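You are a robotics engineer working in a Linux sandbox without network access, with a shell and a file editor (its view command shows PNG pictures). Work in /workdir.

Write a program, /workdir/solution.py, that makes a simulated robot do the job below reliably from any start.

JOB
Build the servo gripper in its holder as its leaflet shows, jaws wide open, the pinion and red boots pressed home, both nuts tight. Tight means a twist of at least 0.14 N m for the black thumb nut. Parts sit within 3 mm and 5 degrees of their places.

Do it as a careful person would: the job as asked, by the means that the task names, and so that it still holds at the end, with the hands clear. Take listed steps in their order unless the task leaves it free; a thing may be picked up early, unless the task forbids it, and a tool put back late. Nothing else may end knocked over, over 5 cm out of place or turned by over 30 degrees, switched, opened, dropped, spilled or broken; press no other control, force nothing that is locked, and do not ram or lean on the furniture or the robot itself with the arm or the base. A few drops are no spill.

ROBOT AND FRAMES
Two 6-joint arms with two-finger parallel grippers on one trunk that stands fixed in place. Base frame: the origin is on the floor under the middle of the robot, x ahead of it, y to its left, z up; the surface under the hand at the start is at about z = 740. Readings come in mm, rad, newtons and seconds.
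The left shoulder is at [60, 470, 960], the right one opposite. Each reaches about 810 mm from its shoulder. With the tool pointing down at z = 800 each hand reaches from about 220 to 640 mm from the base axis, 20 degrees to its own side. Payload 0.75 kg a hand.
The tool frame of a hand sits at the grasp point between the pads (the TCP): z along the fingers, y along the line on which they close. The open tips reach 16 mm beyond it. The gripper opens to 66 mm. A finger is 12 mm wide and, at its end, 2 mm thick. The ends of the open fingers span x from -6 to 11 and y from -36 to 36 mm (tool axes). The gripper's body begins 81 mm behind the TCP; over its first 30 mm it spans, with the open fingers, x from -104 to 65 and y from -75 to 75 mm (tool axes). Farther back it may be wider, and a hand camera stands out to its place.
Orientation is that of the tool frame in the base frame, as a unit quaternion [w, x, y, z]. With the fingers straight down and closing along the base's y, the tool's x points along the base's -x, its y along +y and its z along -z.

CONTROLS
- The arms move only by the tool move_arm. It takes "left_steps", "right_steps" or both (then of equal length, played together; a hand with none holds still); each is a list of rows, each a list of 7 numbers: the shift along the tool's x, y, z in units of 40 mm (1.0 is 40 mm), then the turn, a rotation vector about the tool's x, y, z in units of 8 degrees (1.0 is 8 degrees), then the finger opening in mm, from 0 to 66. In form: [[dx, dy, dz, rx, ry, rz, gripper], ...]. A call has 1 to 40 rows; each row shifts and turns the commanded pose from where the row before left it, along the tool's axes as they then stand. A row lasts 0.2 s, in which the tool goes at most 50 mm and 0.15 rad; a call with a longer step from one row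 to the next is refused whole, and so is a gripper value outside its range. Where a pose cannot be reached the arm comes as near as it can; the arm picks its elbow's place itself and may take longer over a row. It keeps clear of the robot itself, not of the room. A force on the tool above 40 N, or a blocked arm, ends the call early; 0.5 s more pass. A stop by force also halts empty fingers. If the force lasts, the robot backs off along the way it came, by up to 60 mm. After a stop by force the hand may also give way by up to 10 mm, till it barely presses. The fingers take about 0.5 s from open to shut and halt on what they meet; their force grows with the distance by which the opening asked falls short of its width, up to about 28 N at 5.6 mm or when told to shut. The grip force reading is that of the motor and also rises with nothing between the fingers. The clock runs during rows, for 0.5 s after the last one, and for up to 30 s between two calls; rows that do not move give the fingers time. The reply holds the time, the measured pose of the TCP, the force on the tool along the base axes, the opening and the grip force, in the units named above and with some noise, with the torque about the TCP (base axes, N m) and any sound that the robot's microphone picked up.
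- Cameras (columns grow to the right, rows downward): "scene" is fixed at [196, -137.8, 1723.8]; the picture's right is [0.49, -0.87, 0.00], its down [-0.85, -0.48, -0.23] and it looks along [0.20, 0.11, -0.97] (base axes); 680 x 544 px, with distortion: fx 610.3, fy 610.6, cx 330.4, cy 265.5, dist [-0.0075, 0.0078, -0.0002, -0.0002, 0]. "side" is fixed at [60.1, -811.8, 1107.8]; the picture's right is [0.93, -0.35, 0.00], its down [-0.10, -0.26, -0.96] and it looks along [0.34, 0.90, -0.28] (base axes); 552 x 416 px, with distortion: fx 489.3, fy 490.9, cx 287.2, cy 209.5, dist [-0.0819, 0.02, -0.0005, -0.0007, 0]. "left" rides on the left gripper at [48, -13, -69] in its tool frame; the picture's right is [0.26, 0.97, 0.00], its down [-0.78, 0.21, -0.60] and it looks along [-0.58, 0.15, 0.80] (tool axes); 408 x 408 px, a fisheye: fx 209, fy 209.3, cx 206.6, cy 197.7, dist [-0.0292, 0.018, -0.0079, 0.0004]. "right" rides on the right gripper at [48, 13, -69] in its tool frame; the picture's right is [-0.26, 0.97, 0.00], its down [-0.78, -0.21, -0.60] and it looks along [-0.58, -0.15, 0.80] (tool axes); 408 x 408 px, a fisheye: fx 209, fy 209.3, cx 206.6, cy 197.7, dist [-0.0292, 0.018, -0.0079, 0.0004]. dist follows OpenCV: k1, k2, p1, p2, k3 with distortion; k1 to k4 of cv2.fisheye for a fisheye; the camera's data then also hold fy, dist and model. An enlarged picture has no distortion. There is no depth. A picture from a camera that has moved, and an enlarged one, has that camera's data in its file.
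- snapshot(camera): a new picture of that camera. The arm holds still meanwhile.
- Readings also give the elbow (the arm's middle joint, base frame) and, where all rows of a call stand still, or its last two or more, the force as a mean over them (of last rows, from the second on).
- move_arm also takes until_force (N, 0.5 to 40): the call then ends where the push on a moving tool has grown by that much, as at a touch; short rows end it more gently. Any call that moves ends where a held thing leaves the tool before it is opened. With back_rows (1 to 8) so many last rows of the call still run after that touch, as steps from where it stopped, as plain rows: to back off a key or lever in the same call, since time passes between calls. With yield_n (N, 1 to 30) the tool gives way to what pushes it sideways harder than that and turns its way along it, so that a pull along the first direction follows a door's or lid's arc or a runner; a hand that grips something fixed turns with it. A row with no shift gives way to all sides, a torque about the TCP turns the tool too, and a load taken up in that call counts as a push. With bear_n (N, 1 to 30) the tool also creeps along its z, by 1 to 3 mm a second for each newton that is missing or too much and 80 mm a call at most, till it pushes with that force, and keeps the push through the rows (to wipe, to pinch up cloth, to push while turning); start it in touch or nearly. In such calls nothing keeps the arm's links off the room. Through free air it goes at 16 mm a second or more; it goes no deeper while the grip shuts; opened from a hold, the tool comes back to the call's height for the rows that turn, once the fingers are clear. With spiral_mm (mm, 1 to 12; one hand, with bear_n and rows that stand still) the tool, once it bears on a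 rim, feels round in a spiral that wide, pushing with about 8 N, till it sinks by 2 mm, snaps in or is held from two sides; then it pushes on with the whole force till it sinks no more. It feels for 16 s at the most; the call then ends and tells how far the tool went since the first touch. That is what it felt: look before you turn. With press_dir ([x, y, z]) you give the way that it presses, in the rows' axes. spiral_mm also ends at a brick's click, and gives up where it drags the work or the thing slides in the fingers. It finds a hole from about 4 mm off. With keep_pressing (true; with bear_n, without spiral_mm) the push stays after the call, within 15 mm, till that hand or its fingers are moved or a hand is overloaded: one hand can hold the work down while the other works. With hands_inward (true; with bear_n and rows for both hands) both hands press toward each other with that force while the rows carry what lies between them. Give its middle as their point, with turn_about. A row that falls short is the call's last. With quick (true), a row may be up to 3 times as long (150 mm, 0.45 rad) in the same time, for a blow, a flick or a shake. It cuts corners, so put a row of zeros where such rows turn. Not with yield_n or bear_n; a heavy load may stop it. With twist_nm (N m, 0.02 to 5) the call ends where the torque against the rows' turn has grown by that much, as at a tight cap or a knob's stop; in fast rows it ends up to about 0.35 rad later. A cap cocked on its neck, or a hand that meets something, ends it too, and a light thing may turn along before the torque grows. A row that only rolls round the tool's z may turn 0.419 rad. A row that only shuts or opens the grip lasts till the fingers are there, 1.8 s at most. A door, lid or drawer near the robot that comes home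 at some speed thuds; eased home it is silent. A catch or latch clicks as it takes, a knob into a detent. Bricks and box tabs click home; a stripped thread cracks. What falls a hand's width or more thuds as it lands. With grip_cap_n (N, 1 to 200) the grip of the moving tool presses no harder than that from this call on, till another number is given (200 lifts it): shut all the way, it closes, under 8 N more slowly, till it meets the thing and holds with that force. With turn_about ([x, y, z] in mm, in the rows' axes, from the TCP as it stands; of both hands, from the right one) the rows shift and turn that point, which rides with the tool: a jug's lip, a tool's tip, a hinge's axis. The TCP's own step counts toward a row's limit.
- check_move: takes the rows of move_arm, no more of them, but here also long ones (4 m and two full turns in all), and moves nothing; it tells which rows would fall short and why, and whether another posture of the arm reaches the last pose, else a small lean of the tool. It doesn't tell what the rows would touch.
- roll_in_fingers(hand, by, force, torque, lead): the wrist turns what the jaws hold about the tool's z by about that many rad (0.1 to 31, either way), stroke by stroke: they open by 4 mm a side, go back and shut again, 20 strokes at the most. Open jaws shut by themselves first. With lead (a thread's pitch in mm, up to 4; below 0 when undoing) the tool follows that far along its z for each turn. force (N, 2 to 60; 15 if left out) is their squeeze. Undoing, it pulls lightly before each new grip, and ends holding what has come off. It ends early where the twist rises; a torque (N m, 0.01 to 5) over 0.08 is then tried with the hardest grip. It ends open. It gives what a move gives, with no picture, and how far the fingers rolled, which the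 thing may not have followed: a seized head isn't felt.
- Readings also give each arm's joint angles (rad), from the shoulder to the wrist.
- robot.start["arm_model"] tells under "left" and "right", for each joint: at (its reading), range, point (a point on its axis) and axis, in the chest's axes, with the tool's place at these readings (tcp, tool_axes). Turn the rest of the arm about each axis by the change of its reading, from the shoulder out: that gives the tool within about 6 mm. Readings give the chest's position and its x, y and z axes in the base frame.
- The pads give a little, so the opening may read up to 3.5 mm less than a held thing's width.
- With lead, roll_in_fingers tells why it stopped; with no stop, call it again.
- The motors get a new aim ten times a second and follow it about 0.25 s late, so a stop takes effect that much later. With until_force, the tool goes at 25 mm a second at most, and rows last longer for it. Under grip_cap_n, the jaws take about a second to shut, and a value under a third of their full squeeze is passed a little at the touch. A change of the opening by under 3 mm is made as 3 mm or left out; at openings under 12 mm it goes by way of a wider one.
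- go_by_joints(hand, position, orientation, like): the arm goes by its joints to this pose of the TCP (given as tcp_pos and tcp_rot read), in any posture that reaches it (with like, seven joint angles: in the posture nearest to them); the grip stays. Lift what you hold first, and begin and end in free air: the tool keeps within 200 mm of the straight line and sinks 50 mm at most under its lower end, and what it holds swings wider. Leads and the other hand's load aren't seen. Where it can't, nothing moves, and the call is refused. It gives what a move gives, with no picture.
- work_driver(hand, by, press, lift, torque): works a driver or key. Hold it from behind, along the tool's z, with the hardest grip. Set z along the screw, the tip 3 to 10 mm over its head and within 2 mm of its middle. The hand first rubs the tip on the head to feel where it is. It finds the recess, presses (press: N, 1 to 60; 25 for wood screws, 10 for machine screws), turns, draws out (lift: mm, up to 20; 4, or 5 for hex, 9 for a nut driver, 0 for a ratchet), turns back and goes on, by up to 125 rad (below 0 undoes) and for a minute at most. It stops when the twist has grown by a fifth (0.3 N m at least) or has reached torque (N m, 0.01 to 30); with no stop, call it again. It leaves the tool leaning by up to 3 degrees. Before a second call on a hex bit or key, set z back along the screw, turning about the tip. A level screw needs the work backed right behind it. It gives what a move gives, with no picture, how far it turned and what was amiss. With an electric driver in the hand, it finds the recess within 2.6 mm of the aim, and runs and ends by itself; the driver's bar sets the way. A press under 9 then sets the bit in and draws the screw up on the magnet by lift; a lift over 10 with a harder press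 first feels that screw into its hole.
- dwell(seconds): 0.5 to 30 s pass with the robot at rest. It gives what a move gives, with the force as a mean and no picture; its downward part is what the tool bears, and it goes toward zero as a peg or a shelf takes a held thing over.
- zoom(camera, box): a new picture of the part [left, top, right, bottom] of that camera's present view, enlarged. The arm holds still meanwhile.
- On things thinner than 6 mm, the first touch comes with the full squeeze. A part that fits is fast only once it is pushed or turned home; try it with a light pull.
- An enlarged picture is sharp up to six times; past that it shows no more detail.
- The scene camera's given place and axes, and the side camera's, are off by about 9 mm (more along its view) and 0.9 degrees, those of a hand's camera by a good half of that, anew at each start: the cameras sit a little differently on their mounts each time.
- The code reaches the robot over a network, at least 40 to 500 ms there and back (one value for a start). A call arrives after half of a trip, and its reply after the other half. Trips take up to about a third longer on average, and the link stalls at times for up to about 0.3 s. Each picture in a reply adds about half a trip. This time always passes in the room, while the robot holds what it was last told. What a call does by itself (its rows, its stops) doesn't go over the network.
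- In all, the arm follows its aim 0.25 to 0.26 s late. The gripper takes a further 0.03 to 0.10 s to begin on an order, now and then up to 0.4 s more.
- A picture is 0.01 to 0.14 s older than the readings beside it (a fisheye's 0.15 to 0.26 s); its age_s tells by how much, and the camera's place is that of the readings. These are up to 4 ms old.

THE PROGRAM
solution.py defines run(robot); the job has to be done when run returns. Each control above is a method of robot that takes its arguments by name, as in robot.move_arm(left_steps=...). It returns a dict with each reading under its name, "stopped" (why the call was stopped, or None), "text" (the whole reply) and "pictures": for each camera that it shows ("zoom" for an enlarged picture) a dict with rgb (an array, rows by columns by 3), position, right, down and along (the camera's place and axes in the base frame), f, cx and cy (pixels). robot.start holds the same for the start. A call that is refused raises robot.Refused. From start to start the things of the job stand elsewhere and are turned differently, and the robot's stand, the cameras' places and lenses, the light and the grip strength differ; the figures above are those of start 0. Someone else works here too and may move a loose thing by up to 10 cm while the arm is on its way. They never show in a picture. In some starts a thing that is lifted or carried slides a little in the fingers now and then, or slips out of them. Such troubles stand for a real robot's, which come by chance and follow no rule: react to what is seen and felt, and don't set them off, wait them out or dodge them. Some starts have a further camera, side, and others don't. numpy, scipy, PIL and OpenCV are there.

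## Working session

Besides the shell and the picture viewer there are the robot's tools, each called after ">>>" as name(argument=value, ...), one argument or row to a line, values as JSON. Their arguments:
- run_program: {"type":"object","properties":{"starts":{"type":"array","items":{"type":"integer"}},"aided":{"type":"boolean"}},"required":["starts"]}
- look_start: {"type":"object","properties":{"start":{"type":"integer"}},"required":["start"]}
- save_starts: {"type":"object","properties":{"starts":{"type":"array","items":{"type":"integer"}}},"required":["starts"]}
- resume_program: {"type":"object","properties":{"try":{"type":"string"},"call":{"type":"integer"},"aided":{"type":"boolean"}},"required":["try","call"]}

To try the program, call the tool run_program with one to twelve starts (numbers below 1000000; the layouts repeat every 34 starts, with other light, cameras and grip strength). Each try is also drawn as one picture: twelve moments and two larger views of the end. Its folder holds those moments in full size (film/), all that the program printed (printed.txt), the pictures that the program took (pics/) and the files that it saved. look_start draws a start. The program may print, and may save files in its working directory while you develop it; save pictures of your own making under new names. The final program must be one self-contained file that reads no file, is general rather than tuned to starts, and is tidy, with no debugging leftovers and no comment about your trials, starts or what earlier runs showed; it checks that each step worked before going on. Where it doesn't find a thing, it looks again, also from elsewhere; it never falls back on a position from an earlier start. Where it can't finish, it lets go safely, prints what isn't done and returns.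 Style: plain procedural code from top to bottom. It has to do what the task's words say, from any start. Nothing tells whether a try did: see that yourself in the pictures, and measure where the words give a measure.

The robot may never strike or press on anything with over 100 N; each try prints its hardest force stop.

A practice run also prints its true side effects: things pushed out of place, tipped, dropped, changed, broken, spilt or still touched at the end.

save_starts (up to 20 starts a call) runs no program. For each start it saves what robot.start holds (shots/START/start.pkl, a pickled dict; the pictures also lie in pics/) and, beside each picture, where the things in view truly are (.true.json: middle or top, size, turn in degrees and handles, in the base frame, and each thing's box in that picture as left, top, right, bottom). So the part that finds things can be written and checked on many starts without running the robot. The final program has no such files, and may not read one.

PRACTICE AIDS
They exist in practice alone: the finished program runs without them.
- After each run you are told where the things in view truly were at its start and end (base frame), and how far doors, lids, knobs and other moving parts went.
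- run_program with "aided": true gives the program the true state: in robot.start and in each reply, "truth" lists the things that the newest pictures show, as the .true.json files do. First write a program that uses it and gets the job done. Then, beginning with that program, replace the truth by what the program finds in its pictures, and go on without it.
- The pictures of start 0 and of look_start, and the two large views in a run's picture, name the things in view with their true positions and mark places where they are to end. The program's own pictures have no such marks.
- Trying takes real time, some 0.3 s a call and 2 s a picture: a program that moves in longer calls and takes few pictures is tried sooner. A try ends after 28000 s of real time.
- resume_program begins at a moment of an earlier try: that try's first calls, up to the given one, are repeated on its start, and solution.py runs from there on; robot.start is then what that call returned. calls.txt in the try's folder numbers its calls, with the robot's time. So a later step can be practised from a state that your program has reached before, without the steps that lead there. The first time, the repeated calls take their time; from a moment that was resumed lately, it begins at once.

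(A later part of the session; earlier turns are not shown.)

>>> run_program(
  starts=[102,104,106,107,109,110,112,113,115,117,119,120],
  aided=true,
)

```text
start 102: the program ran to its end; ended at 1406 s after 891 calls; force stops 0; side effects: none; picture: runs/037_start102/film.png
truly, at the start (base frame, mm): gripper servo middle [381.0, 93.0, 761.0], turned -78.0 degrees; guide plate middle [519.0, 86.0, 746.0], turned 10.0 degrees; gripper cover middle [408.0, -231.0, 744.0], turned 125.0 degrees; rack jaw middle [321.0, -243.0, 765.0], turned -106.0 degrees; rack jaw middle [290.0, 56.0, 765.0], turned -135.0 degrees; pinion middle [393.0, -153.0, 752.0], turned -139.0 degrees; finger boot middle [578.0, -190.0, 749.0], turned 178.0 degrees; black thumb nut middle [414.0, -97.0, 748.0], turned -86.0 degrees; finger boot middle [503.0, -173.0, 749.0], turned 71.0 degrees; black thumb nut middle [594.0, -50.0, 748.0], turned -105.0 degrees; yellow gear motor middle [405.0, -325.0, 751.0], turned -90.0 degrees; battery middle [328.0, -325.0, 747.0], turned -86.0 degrees; battery middle [286.0, -325.0, 747.0], turned -93.0 degrees; rover wheel middle [406.0, -405.0, 771.0], turned 0.0 degrees; gripper housing middle [485.0, -55.0, 778.0], turned -90.0 degrees; bumper middle [303.0, -435.0, 749.0], turned -96.0 degrees
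truly, at the end (base frame, mm): gripper servo middle [485.0, -65.0, 769.0], turned -90.0 degrees; guide plate middle [485.0, -55.0, 792.0], turned 90.0 degrees; gripper cover middle [484.0, -55.0, 802.0], turned -90.0 degrees; rack jaw middle [491.0, -70.0, 814.0], turned -90.0 degrees; rack jaw middle [479.0, -41.0, 814.0], turned 90.0 degrees; pinion middle [485.0, -55.0, 798.0], turned -88.0 degrees; finger boot middle [485.0, -16.0, 831.0], turned 90.0 degrees; black thumb nut middle [452.0, -55.0, 814.0], turned -9.0 degrees; finger boot middle [484.0, -95.0, 831.0], turned -90.0 degrees; black thumb nut middle [518.0, -55.0, 814.0], turned -141.0 degrees; bumper middle [303.0, -435.0, 749.0], turned -96.0 degrees; spacer sleeve middle [310.0, -520.0, 754.0], turned 90.0 degrees; rover wheel middle [406.0, -405.0, 771.0], turned 0.0 degrees; spacer sleeve middle [316.0, -570.0, 754.0], turned 90.0 degrees; spacer sleeve middle [310.0, -620.0, 754.0], turned 90.0 degrees; battery middle [286.0, -325.0, 747.0], turned -93.0 degrees
The gripper is built.

start 104: the program ran to its end; ended at 1739 s after 914 calls; force stops 0; side effects: none; picture: runs/037_start104/film.png
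truly, at the start (base frame, mm): gripper servo middle [377.0, -57.0, 761.0], turned -120.0 degrees; guide plate middle [494.0, 130.0, 746.0], turned -96.0 degrees; gripper cover middle [440.0, -165.0, 744.0], turned -132.0 degrees; rack jaw middle [359.0, 136.0, 765.0], turned 73.0 degrees; rack jaw middle [289.0, 196.0, 765.0], turned -169.0 degrees; pinion middle [356.0, -218.0, 752.0], turned -147.0 degrees; finger boot middle [287.0, 3.0, 749.0], turned 113.0 degrees; black thumb nut middle [521.0, -109.0, 748.0], turned -80.0 degrees; finger boot middle [399.0, 72.0, 749.0], turned -171.0 degrees; black thumb nut middle [312.0, 58.0, 748.0], turned -32.0 degrees; gripper housing middle [485.0, -5.0, 778.0], turned -90.0 degrees; battery middle [328.0, -275.0, 747.0], turned -86.0 degrees; battery middle [286.0, -275.0, 747.0], turned -93.0 degrees; yellow gear motor middle [405.0, -275.0, 751.0], turned -90.0 degrees; rover wheel middle [406.0, -355.0, 771.0], turned 0.0 degrees; bumper middle [303.0, -385.0, 749.0], turned -96.0 degrees
truly, at the end (base frame, mm): gripper servo middle [484.0, -14.0, 769.0], turned -89.0 degrees; guide plate middle [484.0, -5.0, 792.0], turned -90.0 degrees; gripper cover middle [485.0, -5.0, 802.0], turned -90.0 degrees; rack jaw middle [490.0, -19.0, 814.0], turned -91.0 degrees; rack jaw middle [478.0, 11.0, 814.0], turned 90.0 degrees; pinion middle [484.0, -4.0, 798.0], turned -15.0 degrees; finger boot middle [484.0, -44.0, 831.0], turned -91.0 degrees; black thumb nut middle [452.0, -5.0, 814.0], turned -93.0 degrees; finger boot middle [484.0, 36.0, 831.0], turned 89.0 degrees; black thumb nut middle [518.0, -5.0, 814.0], turned -86.0 degrees; spacer sleeve middle [310.0, -470.0, 754.0], turned 90.0 degrees; spacer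 sleeve middle [316.0, -520.0, 754.0], turned 90.0 degrees; bumper middle [303.0, -385.0, 749.0], turned -96.0 degrees; spacer sleeve middle [310.0, -570.0, 754.0], turned 90.0 degrees; rover wheel middle [406.0, -355.0, 771.0], turned 0.0 degrees; rover chassis middle [480.0, -520.0, 780.0], turned -90.0 degrees
The gripper is built.

start 106: the program ran to its end; ended at 1562 s after 1098 calls; force stops 0; side effects: none; picture: runs/037_start106/film.png
truly, at the start (base frame, mm): gripper servo middle [351.0, -175.0, 761.0], turned -81.0 degrees; guide plate middle [561.0, 111.0, 746.0], turned 19.0 degrees; gripper cover middle [561.0, -126.0, 744.0], turned -41.0 degrees; rack jaw middle [412.0, -67.0, 765.0], turned 21.0 degrees; rack jaw middle [366.0, 22.0, 765.0], turned -112.0 degrees; pinion middle [470.0, -214.0, 752.0], turned -145.0 degrees; finger boot middle [459.0, 127.0, 749.0], turned 67.0 degrees; black thumb nut middle [335.0, -107.0, 748.0], turned -160.0 degrees; finger boot middle [317.0, 101.0, 749.0], turned 92.0 degrees; black thumb nut middle [641.0, -72.0, 748.0], turned 122.0 degrees; battery middle [336.0, -275.0, 747.0], turned -93.0 degrees; battery middle [378.0, -275.0, 747.0], turned -86.0 degrees; yellow gear motor middle [455.0, -275.0, 751.0], turned -90.0 degrees; gripper housing middle [535.0, -5.0, 778.0], turned -90.0 degrees; rover wheel middle [456.0, -355.0, 771.0], turned 0.0 degrees; bumper middle [353.0, -385.0, 749.0], turned -96.0 degrees
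truly, at the end (base frame, mm): gripper servo middle [536.0, -15.0, 769.0], turned -90.0 degrees; guide plate middle [536.0, -5.0, 792.0], turned 91.0 degrees; gripper cover middle [535.0, -5.0, 802.0], turned -90.0 degrees; rack jaw middle [542.0, -19.0, 814.0], turned -89.0 degrees; rack jaw middle [530.0, 11.0, 814.0], turned 91.0 degrees; pinion middle [536.0, -5.0, 798.0], turned -30.0 degrees; finger boot middle [536.0, 36.0, 831.0], turned 91.0 degrees; black thumb nut middle [568.0, -5.0, 814.0], turned 88.0 degrees; finger boot middle [536.0, -44.0, 831.0], turned -90.0 degrees; black thumb nut middle [502.0, -5.0, 814.0], turned 143.0 degrees; spacer sleeve middle [360.0, -470.0, 754.0], turned 90.0 degrees; spacer sleeve middle [366.0, -520.0, 754.0], turned 90.0 degrees; bumper middle [353.0, -385.0, 749.0], turned -96.0 degrees; spacer sleeve middle [360.0, -570.0, 754.0], turned 90.0 degrees; rover wheel middle [456.0, -355.0, 771.0], turned 0.0 degrees; battery middle [336.0, -275.0, 747.0], turned -93.0 degrees
The gripper is built.

start 107: the program ran to its end; ended at 1386 s after 820 calls; force stops 0; side effects: none; picture: runs/037_start107/film.png
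truly, at the start (base frame, mm): gripper servo middle [515.0, -15.0, 761.0], turned -161.0 degrees; guide plate middle [530.0, 284.0, 746.0], turned 174.0 degrees; gripper cover middle [424.0, 45.0, 744.0], turned -82.0 degrees; rack jaw middle [378.0, 118.0, 765.0], turned 25.0 degrees; rack jaw middle [295.0, 140.0, 765.0], turned 83.0 degrees; pinion middle [391.0, -44.0, 752.0], turned 114.0 degrees; finger boot middle [335.0, 5.0, 749.0], turned 18.0 degrees; black thumb nut middle [577.0, 54.0, 748.0], turned -40.0 degrees; finger boot middle [513.0, 43.0, 749.0], turned 4.0 degrees; black thumb nut middle [245.0, 263.0, 748.0], turned -110.0 degrees; battery middle [286.0, -125.0, 747.0], turned -93.0 degrees; battery middle [328.0, -125.0, 747.0], turned -86.0 degrees; yellow gear motor middle [405.0, -125.0, 751.0], turned -90.0 degrees; rover wheel middle [406.0, -205.0, 771.0], turned 0.0 degrees; bumper middle [303.0, -235.0, 749.0], turned -96.0 degrees; gripper housing middle [485.0, 145.0, 778.0], turned -90.0 degrees
truly, at the end (base frame, mm): gripper servo middle [485.0, 135.0, 769.0], turned -90.0 degrees; guide plate middle [485.0, 145.0, 792.0], turned 90.0 degrees; gripper cover middle [484.0, 145.0, 802.0], turned -90.0 degrees; rack jaw middle [479.0, 160.0, 814.0], turned 90.0 degrees; rack jaw middle [491.0, 130.0, 814.0], turned -89.0 degrees; pinion middle [485.0, 145.0, 798.0], turned 89.0 degrees; finger boot middle [485.0, 105.0, 831.0], turned 90.0 degrees; black thumb nut middle [518.0, 145.0, 814.0], turned 135.0 degrees; finger boot middle [485.0, 185.0, 831.0], turned 89.0 degrees; black thumb nut middle [452.0, 145.0, 814.0], turned -93.0 degrees; spacer sleeve middle [310.0, -420.0, 754.0], turned 90.0 degrees; spacer sleeve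 middle [316.0, -370.0, 754.0], turned 90.0 degrees; spacer sleeve middle [310.0, -320.0, 754.0], turned 90.0 degrees; rover chassis middle [480.0, -370.0, 780.0], turned -90.0 degrees; bumper middle [303.0, -235.0, 749.0], turned -96.0 degrees; rover wheel middle [406.0, -205.0, 771.0], turned 0.0 degrees
The gripper is built.

start 109: the program ran to its end; ended at 1904 s after 1055 calls; force stops 0; side effects: none; picture: runs/037_start109/film.png
truly, at the start (base frame, mm): gripper servo middle [442.0, -216.0, 761.0], turned -120.0 degrees; guide plate middle [464.0, 88.0, 746.0], turned -159.0 degrees; gripper cover middle [328.0, -224.0, 744.0], turned -134.0 degrees; rack jaw middle [646.0, -13.0, 765.0], turned -75.0 degrees; rack jaw middle [345.0, 95.0, 765.0], turned -114.0 degrees; pinion middle [561.0, -228.0, 752.0], turned -68.0 degrees; finger boot middle [304.0, -43.0, 749.0], turned 79.0 degrees; black thumb nut middle [422.0, -93.0, 748.0], turned -108.0 degrees; finger boot middle [513.0, -165.0, 749.0], turned 31.0 degrees; black thumb nut middle [409.0, -4.0, 748.0], turned 36.0 degrees; battery middle [336.0, -325.0, 747.0], turned -93.0 degrees; battery middle [378.0, -325.0, 747.0], turned -86.0 degrees; yellow gear motor middle [455.0, -325.0, 751.0], turned -90.0 degrees; rover wheel middle [456.0, -405.0, 771.0], turned 0.0 degrees; bumper middle [353.0, -435.0, 749.0], turned -96.0 degrees; gripper housing middle [535.0, -55.0, 778.0], turned -90.0 degrees
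truly, at the end (base frame, mm): gripper servo middle [535.0, -65.0, 769.0], turned -91.0 degrees; guide plate middle [535.0, -55.0, 792.0], turned -90.0 degrees; gripper cover middle [534.0, -55.0, 802.0], turned 90.0 degrees; rack jaw middle [541.0, -70.0, 814.0], turned -90.0 degrees; rack jaw middle [529.0, -41.0, 814.0], turned 90.0 degrees; pinion middle [535.0, -55.0, 798.0], turned -30.0 degrees; finger boot middle [535.0, -95.0, 831.0], turned -90.0 degrees; black thumb nut middle [502.0, -55.0, 814.0], turned 10.0 degrees; finger boot middle [535.0, -16.0, 831.0], turned -90.0 degrees; black thumb nut middle [568.0, -55.0, 814.0], turned 61.0 degrees; bumper middle [353.0, -435.0, 749.0], turned -96.0 degrees; spacer sleeve middle [360.0, -520.0, 754.0], turned 90.0 degrees; spacer sleeve middle [366.0, -570.0, 754.0], turned 90.0 degrees; rover wheel middle [456.0, -405.0, 771.0], turned 0.0 degrees; spacer sleeve middle [360.0, -620.0, 754.0], turned 90.0 degrees; battery middle [336.0, -325.0, 747.0], turned -93.0 degrees
The gripper is built.

start 110: the program ran to its end; ended at 1546 s after 876 calls; force stops 0; side effects: none; picture: runs/037_start110/film.png
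truly, at the start (base frame, mm): gripper servo middle [370.0, 6.0, 761.0], turned 152.0 degrees; guide plate middle [502.0, 174.0, 746.0], turned -177.0 degrees; gripper cover middle [566.0, -118.0, 744.0], turned -99.0 degrees; rack jaw middle [389.0, 195.0, 765.0], turned -139.0 degrees; rack jaw middle [357.0, 111.0, 765.0], turned 41.0 degrees; pinion middle [559.0, -35.0, 752.0], turned -14.0 degrees; finger boot middle [289.0, 6.0, 749.0], turned -174.0 degrees; black thumb nut middle [384.0, -76.0, 748.0], turned 70.0 degrees; finger boot middle [370.0, -148.0, 749.0], turned -160.0 degrees; black thumb nut middle [305.0, -55.0, 748.0], turned -122.0 degrees; gripper housing middle [485.0, 45.0, 778.0], turned -90.0 degrees; battery middle [286.0, -225.0, 747.0], turned -93.0 degrees; battery middle [328.0, -225.0, 747.0], turned -86.0 degrees; yellow gear motor middle [405.0, -225.0, 751.0], turned -90.0 degrees; rover wheel middle [406.0, -305.0, 771.0], turned 0.0 degrees; bumper middle [303.0, -335.0, 749.0], turned -96.0 degrees
truly, at the end (base frame, mm): gripper servo middle [485.0, 35.0, 769.0], turned -89.0 degrees; guide plate middle [485.0, 45.0, 792.0], turned 90.0 degrees; gripper cover middle [484.0, 45.0, 802.0], turned -90.0 degrees; rack jaw middle [479.0, 61.0, 814.0], turned 90.0 degrees; rack jaw middle [491.0, 31.0, 814.0], turned -89.0 degrees; pinion middle [485.0, 45.0, 798.0], turned -15.0 degrees; finger boot middle [485.0, 86.0, 831.0], turned 90.0 degrees; black thumb nut middle [452.0, 45.0, 814.0], turned 105.0 degrees; finger boot middle [485.0, 5.0, 831.0], turned -90.0 degrees; black thumb nut middle [518.0, 45.0, 814.0], turned -118.0 degrees; spacer sleeve middle [316.0, -470.0, 754.0], turned 90.0 degrees; spacer sleeve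 middle [310.0, -420.0, 754.0], turned 90.0 degrees; spacer sleeve middle [310.0, -520.0, 754.0], turned 90.0 degrees; bumper middle [303.0, -335.0, 749.0], turned -96.0 degrees; rover chassis middle [480.0, -470.0, 780.0], turned -90.0 degrees; rover wheel middle [406.0, -305.0, 771.0], turned 0.0 degrees
The gripper is built.

start 112: the program ran to its end; ended at 753 s after 488 calls; force stops 0; side effects: none; picture: runs/037_start112/film.png
truly, at the start (base frame, mm): gripper servo middle [537.0, -135.0, 761.0], turned 142.0 degrees; guide plate middle [469.0, 179.0, 746.0], turned -165.0 degrees; gripper cover middle [595.0, 35.0, 744.0], turned -166.0 degrees; rack jaw middle [346.0, 99.0, 765.0], turned 89.0 degrees; rack jaw middle [309.0, -38.0, 765.0], turned 118.0 degrees; pinion middle [283.0, 96.0, 752.0], turned 136.0 degrees; finger boot middle [304.0, 192.0, 749.0], turned 72.0 degrees; black thumb nut middle [575.0, 193.0, 748.0], turned 1.0 degrees; finger boot middle [509.0, -50.0, 749.0], turned 96.0 degrees; black thumb nut middle [597.0, -42.0, 748.0], turned -75.0 degrees; battery middle [286.0, -225.0, 747.0], turned -93.0 degrees; battery middle [328.0, -225.0, 747.0], turned -86.0 degrees; gripper housing middle [485.0, 45.0, 778.0], turned -90.0 degrees; yellow gear motor middle [405.0, -225.0, 751.0], turned -90.0 degrees; rover wheel middle [406.0, -305.0, 771.0], turned 0.0 degrees; bumper middle [303.0, -335.0, 749.0], turned -96.0 degrees
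truly, at the end (base frame, mm): gripper servo middle [485.0, 35.0, 769.0], turned -90.0 degrees; guide plate middle [485.0, 46.0, 792.0], turned -90.0 degrees; gripper cover middle [602.0, 46.0, 744.0], turned -150.0 degrees; rack jaw middle [491.0, 31.0, 814.0], turned -90.0 degrees; rack jaw middle [478.0, 61.0, 814.0], turned 90.0 degrees; pinion middle [485.0, 45.0, 798.0], turned 150.0 degrees; finger boot middle [304.0, 192.0, 749.0], turned 72.0 degrees; black thumb nut middle [575.0, 193.0, 748.0], turned 1.0 degrees; finger boot middle [509.0, -50.0, 749.0], turned 96.0 degrees; black thumb nut middle [597.0, -42.0, 748.0], turned -75.0 degrees; spacer sleeve middle [316.0, -470.0, 754.0], turned 90.0 degrees; spacer sleeve middle [310.0, -520.0, 754.0], turned 90.0 degrees; spacer sleeve middle [310.0, -420.0, 754.0], turned 90.0 degrees; bumper middle [303.0, -335.0, 749.0], turned -96.0 degrees; rover chassis middle [480.0, -470.0, 780.0], turned -90.0 degrees; rover wheel middle [406.0, -305.0, 771.0], turned 0.0 degrees
not built in: cover, nut, nut, boot, boot

start 113: the program ran to its end; ended at 1353 s after 879 calls; force stops 0; side effects: none; picture: runs/037_start113/film.png
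truly, at the start (base frame, mm): gripper servo middle [588.0, 18.0, 761.0], turned -37.0 degrees; guide plate middle [525.0, 187.0, 746.0], turned -88.0 degrees; gripper cover middle [407.0, -147.0, 744.0], turned -165.0 degrees; rack jaw middle [359.0, 139.0, 765.0], turned 172.0 degrees; rack jaw middle [318.0, 67.0, 765.0], turned -32.0 degrees; pinion middle [488.0, -68.0, 752.0], turned 6.0 degrees; finger boot middle [265.0, -53.0, 749.0], turned 171.0 degrees; black thumb nut middle [352.0, 5.0, 748.0], turned 51.0 degrees; finger boot middle [590.0, 100.0, 749.0], turned -159.0 degrees; black thumb nut middle [338.0, -88.0, 748.0], turned -105.0 degrees; battery middle [286.0, -225.0, 747.0], turned -93.0 degrees; battery middle [328.0, -225.0, 747.0], turned -86.0 degrees; yellow gear motor middle [405.0, -225.0, 751.0], turned -90.0 degrees; rover wheel middle [406.0, -305.0, 771.0], turned 0.0 degrees; gripper housing middle [485.0, 45.0, 778.0], turned -90.0 degrees; bumper middle [303.0, -335.0, 749.0], turned -96.0 degrees
truly, at the end (base frame, mm): gripper servo middle [485.0, 35.0, 769.0], turned -91.0 degrees; guide plate middle [485.0, 45.0, 792.0], turned -90.0 degrees; gripper cover middle [484.0, 45.0, 802.0], turned -91.0 degrees; rack jaw middle [491.0, 30.0, 814.0], turned -90.0 degrees; rack jaw middle [479.0, 60.0, 814.0], turned 90.0 degrees; pinion middle [485.0, 45.0, 798.0], turned 57.0 degrees; finger boot middle [485.0, 5.0, 831.0], turned -90.0 degrees; black thumb nut middle [518.0, 45.0, 814.0], turned -49.0 degrees; finger boot middle [485.0, 85.0, 831.0], turned 90.0 degrees; black thumb nut middle [452.0, 45.0, 814.0], turned -7.0 degrees; spacer sleeve middle [316.0, -470.0, 754.0], turned 90.0 degrees; spacer sleeve middle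 [310.0, -520.0, 754.0], turned 90.0 degrees; spacer sleeve middle [310.0, -420.0, 754.0], turned 90.0 degrees; bumper middle [303.0, -335.0, 749.0], turned -96.0 degrees; rover chassis middle [480.0, -470.0, 780.0], turned -90.0 degrees; rover wheel middle [406.0, -305.0, 771.0], turned 0.0 degrees
The gripper is built.

start 115: the program ran to its end; ended at 1393 s after 879 calls; force stops 0; side effects: none; picture: runs/037_start115/film.png
truly, at the start (base frame, mm): gripper servo middle [335.0, -252.0, 761.0], turned -72.0 degrees; guide plate middle [449.0, 81.0, 746.0], turned -98.0 degrees; gripper cover middle [569.0, -224.0, 744.0], turned -67.0 degrees; rack jaw middle [550.0, 51.0, 765.0], turned 174.0 degrees; rack jaw middle [291.0, 48.0, 765.0], turned 8.0 degrees; pinion middle [333.0, -69.0, 752.0], turned -17.0 degrees; finger boot middle [343.0, -139.0, 749.0], turned 179.0 degrees; black thumb nut middle [591.0, -104.0, 748.0], turned -140.0 degrees; finger boot middle [287.0, -47.0, 749.0], turned 153.0 degrees; black thumb nut middle [458.0, -267.0, 748.0], turned -179.0 degrees; gripper housing middle [485.0, -55.0, 778.0], turned -90.0 degrees; battery middle [328.0, -325.0, 747.0], turned -86.0 degrees; yellow gear motor middle [405.0, -325.0, 751.0], turned -90.0 degrees; battery middle [286.0, -325.0, 747.0], turned -93.0 degrees; rover wheel middle [406.0, -405.0, 771.0], turned 0.0 degrees; bumper middle [303.0, -435.0, 749.0], turned -96.0 degrees
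truly, at the end (base frame, mm): gripper servo middle [485.0, -65.0, 769.0], turned -90.0 degrees; guide plate middle [486.0, -55.0, 792.0], turned -90.0 degrees; gripper cover middle [485.0, -55.0, 802.0], turned -91.0 degrees; rack jaw middle [479.0, -40.0, 814.0], turned 90.0 degrees; rack jaw middle [492.0, -70.0, 814.0], turned -90.0 degrees; pinion middle [485.0, -55.0, 798.0], turned -44.0 degrees; finger boot middle [485.0, -15.0, 831.0], turned -90.0 degrees; black thumb nut middle [452.0, -55.0, 814.0], turned 139.0 degrees; finger boot middle [486.0, -95.0, 831.0], turned -89.0 degrees; black thumb nut middle [518.0, -55.0, 814.0], turned -126.0 degrees; bumper middle [303.0, -435.0, 749.0], turned -96.0 degrees; spacer sleeve middle [310.0, -520.0, 754.0], turned 90.0 degrees; rover wheel middle [406.0, -405.0, 771.0], turned 0.0 degrees; spacer sleeve middle [316.0, -570.0, 754.0], turned 90.0 degrees; spacer sleeve middle [310.0, -620.0, 754.0], turned 90.0 degrees; battery middle [286.0, -325.0, 747.0], turned -93.0 degrees
The gripper is built.

start 117: the program ran to its end; ended at 1304 s after 923 calls; force stops 0; side effects: none; picture: runs/037_start117/film.png
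truly, at the start (base frame, mm): gripper servo middle [574.0, 47.0, 761.0], turned 17.0 degrees; guide plate middle [364.0, 0.0, 746.0], turned -96.0 degrees; gripper cover middle [428.0, -169.0, 744.0], turned -107.0 degrees; rack jaw middle [563.0, -176.0, 765.0], turned 53.0 degrees; rack jaw middle [300.0, -114.0, 765.0], turned -112.0 degrees; pinion middle [300.0, -201.0, 752.0], turned 34.0 degrees; finger boot middle [392.0, -239.0, 749.0], turned -21.0 degrees; black thumb nut middle [320.0, 114.0, 748.0], turned 141.0 degrees; finger boot middle [442.0, -270.0, 749.0], turned -92.0 degrees; black thumb nut middle [608.0, 100.0, 748.0], turned -99.0 degrees; gripper housing middle [485.0, -55.0, 778.0], turned -90.0 degrees; rover wheel middle [406.0, -405.0, 771.0], turned 0.0 degrees; yellow gear motor middle [405.0, -325.0, 751.0], turned -90.0 degrees; battery middle [328.0, -325.0, 747.0], turned -86.0 degrees; battery middle [286.0, -325.0, 747.0], turned -93.0 degrees; bumper middle [303.0, -435.0, 749.0], turned -96.0 degrees
truly, at the end (base frame, mm): gripper servo middle [485.0, -66.0, 769.0], turned -90.0 degrees; guide plate middle [485.0, -55.0, 792.0], turned -90.0 degrees; gripper cover middle [484.0, -56.0, 802.0], turned -90.0 degrees; rack jaw middle [479.0, -41.0, 814.0], turned 90.0 degrees; rack jaw middle [491.0, -71.0, 814.0], turned -90.0 degrees; pinion middle [485.0, -56.0, 798.0], turned -179.0 degrees; finger boot middle [485.0, -96.0, 831.0], turned -89.0 degrees; black thumb nut middle [518.0, -56.0, 814.0], turned 82.0 degrees; finger boot middle [485.0, -16.0, 831.0], turned -90.0 degrees; black thumb nut middle [452.0, -56.0, 814.0], turned -123.0 degrees; bumper middle [303.0, -435.0, 749.0], turned -96.0 degrees;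 spacer sleeve middle [310.0, -520.0, 754.0], turned 90.0 degrees; rover wheel middle [406.0, -405.0, 771.0], turned 0.0 degrees; spacer sleeve middle [316.0, -570.0, 754.0], turned 90.0 degrees; spacer sleeve middle [310.0, -620.0, 754.0], turned 90.0 degrees; battery middle [286.0, -325.0, 747.0], turned -93.0 degrees
The gripper is built.

start 119: the program ran to its end; ended at 1483 s after 904 calls; force stops 0; side effects: none; picture: runs/037_start119/film.png
truly, at the start (base frame, mm): gripper servo middle [504.0, -93.0, 761.0], turned -35.0 degrees; guide plate middle [279.0, 49.0, 746.0], turned 179.0 degrees; gripper cover middle [419.0, 200.0, 744.0], turned 73.0 degrees; rack jaw middle [577.0, 39.0, 765.0], turned 83.0 degrees; rack jaw middle [385.0, 110.0, 765.0], turned -69.0 degrees; pinion middle [346.0, -39.0, 752.0], turned -55.0 degrees; finger boot middle [496.0, 147.0, 749.0], turned -116.0 degrees; black thumb nut middle [603.0, -91.0, 748.0], turned -37.0 degrees; finger boot middle [429.0, -136.0, 749.0], turned 83.0 degrees; black thumb nut middle [437.0, -72.0, 748.0], turned -37.0 degrees; battery middle [286.0, -225.0, 747.0], turned -93.0 degrees; battery middle [328.0, -225.0, 747.0], turned -86.0 degrees; gripper housing middle [485.0, 45.0, 778.0], turned -90.0 degrees; yellow gear motor middle [405.0, -225.0, 751.0], turned -90.0 degrees; rover wheel middle [406.0, -305.0, 771.0], turned 0.0 degrees; bumper middle [303.0, -335.0, 749.0], turned -96.0 degrees
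truly, at the end (base frame, mm): gripper servo middle [485.0, 35.0, 769.0], turned -90.0 degrees; guide plate middle [485.0, 46.0, 792.0], turned -90.0 degrees; gripper cover middle [484.0, 45.0, 802.0], turned 89.0 degrees; rack jaw middle [479.0, 61.0, 814.0], turned 90.0 degrees; rack jaw middle [492.0, 30.0, 814.0], turned -90.0 degrees; pinion middle [485.0, 45.0, 798.0], turned -75.0 degrees; finger boot middle [486.0, 5.0, 831.0], turned 90.0 degrees; black thumb nut middle [452.0, 45.0, 814.0], turned -91.0 degrees; finger boot middle [485.0, 86.0, 831.0], turned 91.0 degrees; black thumb nut middle [518.0, 45.0, 814.0], turned -117.0 degrees; spacer sleeve middle [316.0, -470.0, 754.0], turned 90.0 degrees; spacer sleeve middle [310.0, -420.0, 754.0], turned 90.0 degrees; spacer sleeve middle [310.0, -520.0, 754.0], turned 90.0 degrees; bumper middle [303.0, -335.0, 749.0], turned -96.0 degrees; rover chassis middle [480.0, -470.0, 780.0], turned -90.0 degrees; rover wheel middle [406.0, -305.0, 771.0], turned 0.0 degrees
The gripper is built.

start 120: the program ran to its end; ended at 1650 s after 1104 calls; force stops 0; side effects: none; picture: runs/037_start120/film.png
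truly, at the start (base frame, mm): gripper servo middle [439.0, -246.0, 761.0], turned -2.0 degrees; guide plate middle [591.0, 91.0, 746.0], turned -94.0 degrees; gripper cover middle [372.0, 21.0, 744.0], turned -107.0 degrees; rack jaw middle [419.0, -53.0, 765.0], turned 171.0 degrees; rack jaw middle [320.0, -149.0, 765.0], turned 64.0 degrees; pinion middle [400.0, -174.0, 752.0], turned 126.0 degrees; finger boot middle [565.0, -190.0, 749.0], turned 145.0 degrees; black thumb nut middle [336.0, 84.0, 748.0], turned 121.0 degrees; finger boot middle [318.0, -214.0, 749.0], turned -28.0 degrees; black thumb nut middle [621.0, -239.0, 748.0], turned 163.0 degrees; gripper housing middle [535.0, -55.0, 778.0], turned -90.0 degrees; battery middle [336.0, -325.0, 747.0], turned -93.0 degrees; battery middle [378.0, -325.0, 747.0], turned -86.0 degrees; yellow gear motor middle [455.0, -325.0, 751.0], turned -90.0 degrees; rover wheel middle [456.0, -405.0, 771.0], turned 0.0 degrees; bumper middle [353.0, -435.0, 749.0], turned -96.0 degrees
truly, at the end (base frame, mm): gripper servo middle [536.0, -64.0, 769.0], turned -90.0 degrees; guide plate middle [536.0, -54.0, 792.0], turned -90.0 degrees; gripper cover middle [535.0, -54.0, 802.0], turned -91.0 degrees; rack jaw middle [541.0, -69.0, 814.0], turned -90.0 degrees; rack jaw middle [530.0, -40.0, 814.0], turned 90.0 degrees; pinion middle [536.0, -54.0, 798.0], turned 44.0 degrees; finger boot middle [536.0, -15.0, 831.0], turned -90.0 degrees; black thumb nut middle [568.0, -54.0, 814.0], turned 32.0 degrees; finger boot middle [536.0, -94.0, 831.0], turned -91.0 degrees; black thumb nut middle [502.0, -54.0, 814.0], turned -92.0 degrees; bumper middle [353.0, -435.0, 749.0], turned -96.0 degrees; spacer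 sleeve middle [360.0, -520.0, 754.0], turned 90.0 degrees; spacer sleeve middle [366.0, -570.0, 754.0], turned 90.0 degrees; rover wheel middle [456.0, -405.0, 771.0], turned 0.0 degrees; battery middle [336.0, -325.0, 747.0], turned -93.0 degrees; spacer sleeve middle [360.0, -620.0, 754.0], turned 90.0 degrees
The gripper is built.
```

```bash
cd /workdir && cp -r src src_037; awk '$1>=330' runs/037_start112/log.txt | grep -v -E " aim | sink |refine scene|fixtures" | cut -c1-210 | tail -70
```

```text
398 612 peck (0, 0) None [-0.9 1.4 -3.7 -1.6 -0.3 0.2] [7. -6. 7.]
402 615 in hand found 0.58 n 205 [-0.3 -0.1 -0.1 1.2 -2.8 -0.1]
403 615 refine left found 0.50 n 202 surprise 0.1 [-0. -0.1 0. -0. 0. 0.1]
406 620 peck (0, 0) 3.5 [1. 0.9 -0.6 0.4 0.1 0.1] [2. -2. 6.]
407 621 peck (0, 0) 6.0 [0.9 0.9 -0.7 0.4 0.1 0.1] [-7. 6. 5.]
408 626 peck (0, 0) None [-1. -0.1 -4.2 -0.2 0.4 0.5] [-4. 3. 4.]
410 626 in hand found 0.59 n 192 [-0.5 0. -0.1 -0.2 -5.2 0.7]
411 626 refine left found 0.46 n 169 surprise 0.7 [0.5 0.2 -0.2 -0. -0. 0.2]
412 629 slid [0.7 2.6 5. 1.9 -3.1 -0.7] [-0. 2. 10.]
413 635 rubbed [-1.4 -0.6 0.8 1.2 -2.4 0.3] [-4. 3. 6.]
414 636 slid [-0.3 0.2 0.9 1.9 -2.1 -0.1] [-5. 5. 10.]
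415 637 opened out [0.1 -0.3 1.2] [-4. 3. 8.]
416 638 opened out [-0.2 -0.7 1.3] [-2. 2. 3.]
418 640 opened [0.3 0.5 -0.3] [-2. 2. -2.]
422 643 refine left found 0.55 n 248 surprise 4.5 [-0.5 -0.6 0.1 -0. 0.1 -0.5]
423 643 built rack left found 0.55 n 223 [-1.3 -0. 1. -0.1 0.4 -0.9]
426 649 built rack scene found 0.67 n 234 [-1.6 0.4 1.3 0.1 -0. -0.6]
426 649 jaw 38.011349092879605 [([491.0, 29.0, 814.0], -90.0, 0, [789.0, 839.0]), ([479.0, 58.0, 814.0], 89.0, 0, [789.0, 839.0])] []
427 654 TRAVEL SHORT None (array([1.17, -1.55, 12.99]), array([-0.02, -0.02, -0. ]))
428 654 refine left found 0.48 n 368 surprise 1.5 [1.2 -0.6 0.9 -0. -0.2 -0.2]
429 654 built rack left found 0.42 n 121 [0.1 0.2 0.1 0.3 -0.1 -0.5]
434 662 settle [-0.1 -0.1 0.7] [-7. 6. 3.]
436 664 opened out [-1. -0.6 -0.2] [4. -4. -5.]
437 665 opened out [-2. -1.1 0.3] [7. -7. -6.]
439 667 opened [-0. -0.1 0. ] [5. -5. -1.]
444 674 built rack scene found 0.67 n 229 [2.2 0.9 0.8 0.2 -0. -0.1]
444 674 jaw 40.38283745854009 [([491.0, 31.0, 814.0], -90.0, 0, [789.0, 839.0]), ([478.0, 61.0, 814.0], 90.0, 0, [789.0, 839.0])] []
444 674 STEP rack [([491.0, 31.0, 814.0], -90.0, 0, [789.0, 839.0]), ([478.0, 61.0, 814.0], 90.0, 0, [789.0, 839.0])] []
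444 674 CHECKPOINT done rack cpu 99
446 674 plan cover part 1.7 seat 1.2 direct 3.2 best 3.2 left build at [0. 27. 5.] z [-0. -0.42 -0.91] x [-0. -0.91 0.42] None
447 684 TRAVEL SHORT None (array([1.93, -3.87, 14.49]), array([-0.01, -0.02, -0. ]))
448 684 refine left found 0.40 n 134 surprise 79.9 [8.3 -39.9 7.8 -0.5 -0.5 0.2]
448 684 PICK FAILED cover [([602.0, 46.0, 744.0], -150.0, 0, [740.0, 748.0])]
452 692 candidates cover [('0.89', array([599., 45.])), ('0.39', array([583., 76.])), ('0.37', array([617., 14.])), ('0.28', array([567., 57.]))]
453 692 examine cover True [('2.13', array([596.9, 46.1, 738.1, 0. , -0.2, 30.4])), ('2.11', array([597. , 46.1, 737.7, 0. , -0.4, 30.4])), ('1.81', array([597. , 46.1, 745.8, -47.1, 173.4, 0.1]))]
454 703 TRAVEL SHORT None (array([3.42, -2.75, 15.46]), array([-0.02, -0.02, 0.01]))
457 707 cross cover 2 [('4.38', array([596.7, 45.9, 737.4, -0.3, -0. , 30.2])), ('4.36', array([596.7, 45.9, 737.3, -0.3, -0. , 30.2])), ('3.39', array([596.6, 46.1, 745.7, 46.9, -173.6, 0.4]))] [([602.0, 46.0,
457 707 quarters cover ['3.53', '0.88', '3.42', '0.89']
457 707 plan cover part inf seat 1.2 direct inf best inf left build at [0. 0. 7.] z [-0. -0.94 -0.34] x [-0. -0.34 0.94] None
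460 717 candidates cover [('0.89', array([599., 45.])), ('0.39', array([583., 76.])), ('0.34', array([402., -223.])), ('0.30', array([617., 14.]))]
461 717 examine cover False [('2.13', array([596.9, 46.1, 738. , 0. , -0.2, 30.4])), ('0.78', array([596.7, 46.1, 737.6, 0. , -0. , 0.5])), ('0.49', array([594.5, 43.5, 737.6, 0. , -0. , 58.7]))]
461 717 plan cover part inf seat 1.2 direct inf best inf left build at [0. 0. 7.] z [-0. -0.94 -0.34] x [-0. -0.34 0.94] None
463 717 candidates cover [('0.89', array([599., 45.])), ('0.38', array([583., 76.])), ('0.34', array([402., -223.])), ('0.30', array([617., 14.]))]
464 717 examine cover False [('2.12', array([596.9, 46.1, 738.1, 0. , -0.2, 30.4])), ('0.79', array([596.8, 46. , 737.5, -0. , -0. , 0.1])), ('0.48', array([594.3, 43.1, 737.5, 0. , -0. , 60.9]))]
464 717 plan cover part inf seat 1.2 direct inf best inf left build at [0. 0. 7.] z [-0. -0.94 -0.34] x [-0. -0.34 0.94] None
466 717 candidates cover [('0.89', array([599., 45.])), ('0.39', array([583., 76.])), ('0.34', array([404., -223.])), ('0.30', array([617., 14.]))]
467 717 examine cover False [('2.13', array([596.9, 46.1, 738. , 0. , -0.2, 30.4])), ('0.78', array([596.8, 46. , 737.6, -0. , -0. , 0.1])), ('0.48', array([594.6, 43.9, 737.4, 0. , 0. , 60.4]))]
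467 717 plan cover part inf seat 1.2 direct inf best inf left build at [0. 0. 7.] z [-0. -0.94 -0.34] x [-0. -0.34 0.94] None
469 717 candidates cover [('0.89', array([599., 45.])), ('0.39', array([583., 76.])), ('0.34', array([402., -223.])), ('0.30', array([617., 14.]))]
470 717 examine cover False [('2.13', array([596.9, 46.1, 738. , 0. , -0.2, 30.4])), ('0.79', array([596.8, 46.1, 737.4, -0. , -0. , 0.5])), ('0.49', array([594.5, 43.5, 737.6, 0. , -0. , 59.3]))]
470 717 plan cover part inf seat 1.2 direct inf best inf left build at [0. 0. 7.] z [-0. -0.94 -0.34] x [-0. -0.34 0.94] None
472 717 candidates cover [('0.89', array([599., 45.])), ('0.39', array([583., 76.])), ('0.34', array([404., -223.])), ('0.30', array([617., 14.]))]
473 717 examine cover False [('2.13', array([596.9, 46.1, 738. , 0. , -0.2, 30.4])), ('0.79', array([596.8, 46. , 737.5, -0. , -0. , 0.1])), ('0.51', array([594.6, 43.3, 737.6, 0. , 0. , 62.7]))]
473 717 plan cover part inf seat 1.2 direct inf best inf left build at [0. 0. 7.] z [-0. -0.94 -0.34] x [-0. -0.34 0.94] None
475 717 candidates cover [('0.89', array([599., 45.])), ('0.39', array([583., 76.])), ('0.34', array([402., -223.])), ('0.30', array([617., 14.]))]
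476 717 examine cover False [('2.12', array([596.9, 46.1, 738. , 0. , -0.2, 30.4])), ('0.78', array([596.8, 46. , 737.6, -0. , -0. , 0.1])), ('0.49', array([594.8, 43.8, 737.8, -0. , -0. , 59.9]))]
476 717 plan cover part inf seat 1.2 direct inf best inf left build at [0. 0. 7.] z [-0. -0.94 -0.34] x [-0. -0.34 0.94] None
478 717 candidates cover [('0.89', array([599., 45.])), ('0.39', array([583., 76.])), ('0.34', array([402., -223.])), ('0.30', array([617., 14.]))]
479 717 examine cover False [('2.13', array([596.9, 46.1, 738. , 0. , -0.2, 30.4])), ('0.78', array([596.7, 46.1, 737.7, 0. , -0. , 0.5])), ('0.50', array([594.6, 43.3, 737.7, -0. , -0. , 62.7]))]
479 717 plan cover part inf seat 1.2 direct inf best inf left build at [0. 0. 7.] z [-0. -0.94 -0.34] x [-0. -0.34 0.94] None
481 717 candidates cover [('0.89', array([599., 45.])), ('0.39', array([583., 76.])), ('0.34', array([402., -223.])), ('0.30', array([617., 14.]))]
482 717 examine cover False [('2.13', array([596.9, 46.1, 738. , 0. , -0.2, 30.4])), ('0.78', array([596.9, 46.1, 737.5, -0. , -0. , 0.4])), ('0.49', array([594.7, 43.7, 737.7, -0. , -0. , 60.7]))]
482 717 plan cover part inf seat 1.2 direct inf best inf left build at [0. 0. 7.] z [-0. -0.94 -0.34] x [-0. -0.34 0.94] None
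484 717 candidates cover [('0.89', array([599., 45.])), ('0.39', array([583., 76.])), ('0.34', array([404., -223.])), ('0.30', array([617., 14.]))]
485 717 examine cover False [('2.13', array([596.9, 46.1, 738. , 0. , -0.2, 30.4])), ('0.79', array([596.8, 46.1, 737.5, -0. , -0. , 0.6])), ('0.49', array([595. , 44.1, 737.4, 0.1, 0. , 59.6]))]
485 717 plan cover part inf seat 1.2 direct inf best inf left build at [0. 0. 7.] z [-0. -0.94 -0.34] x [-0. -0.34 0.94] None
487 717 candidates cover [('0.89', array([599., 45.])), ('0.38', array([583., 76.])), ('0.34', array([404., -223.])), ('0.30', array([617., 14.]))]
488 717 examine cover False [('2.12', array([596.9, 46.1, 738. , 0. , -0.2, 30.4])), ('0.78', array([596.9, 46.1, 737.5, -0. , -0. , 0.5])), ('0.53', array([595.1, 44.1, 737.5, 0. , 0. , 57.6]))]
488 717 plan cover part inf seat 1.2 direct inf best inf left build at [0. 0. 7.] z [-0. -0.94 -0.34] x [-0. -0.34 0.94] None
488 717 END cpu 140
```

```bash
cd /workdir && for s in 102 104 106 107 109 110 112 113 115 117 119 120; do echo "== $s"; grep -E "FAILED|SLIPPED|Error|SHORT \[|SET DOWN" runs/037_start$s/log.txt | cut -c1-90; done
```

```text
== 102
129 208 PICK FAILED plate [([454.0, 62.0, 746.0], 14.0, 0, [740.0, 752.0])]
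151 260 SLIPPED plate 0.0 [([422.0, 43.0, 748.0], 9.0, 3, [740.0, 756.0])]
== 104
== 106
374 508 PICK FAILED cover [([502.0, -132.0, 744.0], -40.0, 0, [740.0, 748.0])]
== 107
== 109
366 626 BUILD FAILED rack held [([541.0, -67.0, 821.0], -90.0, 2, [795.0, 847.0]), ([345.0
== 110
127 239 SLIPPED plate 0.0 [([478.0, 172.0, 746.0], 174.0, 0, [740.0, 752.0])]
== 112
216 357 PICK FAILED pinion [([283.0, 96.0, 752.0], 136.0, 0, [740.0, 765.0])]
267 424 BUILD FAILED pinion loose [([490.0, 41.0, 803.0], -179.0, 6, [788.0, 817.0])]
448 684 PICK FAILED cover [([602.0, 46.0, 744.0], -150.0, 0, [740.0, 748.0])]
== 113
109 171 PICK FAILED plate [([570.0, 175.0, 746.0], -85.0, 0, [740.0, 752.0])]
132 216 BUILD FAILED plate held [([486.0, 44.0, 840.0], -90.0, 6, [829.0, 852.0])]
== 115
161 248 PICK FAILED pinion [([398.0, -120.0, 752.0], -13.0, 0, [740.0, 765.0])]
== 117
== 119
562 896 PICK FAILED nut [([586.0, -9.0, 748.0], -39.0, 0, [740.0, 756.0]), ([518.0, 45.0, 
== 120
552 806 PICK FAILED nut [([568.0, -55.0, 814.0], 17.0, 0, [806.0, 822.0]), ([634.0, -143.0
607 880 BUILD FAILED nut loose [([568.0, -55.0, 814.0], 22.0, 0, [806.0, 822.0]), ([519.0,
687 1032 PICK FAILED nut [([568.0, -55.0, 814.0], 27.0, 0, [806.0, 822.0]), ([519.0, -89.0
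```

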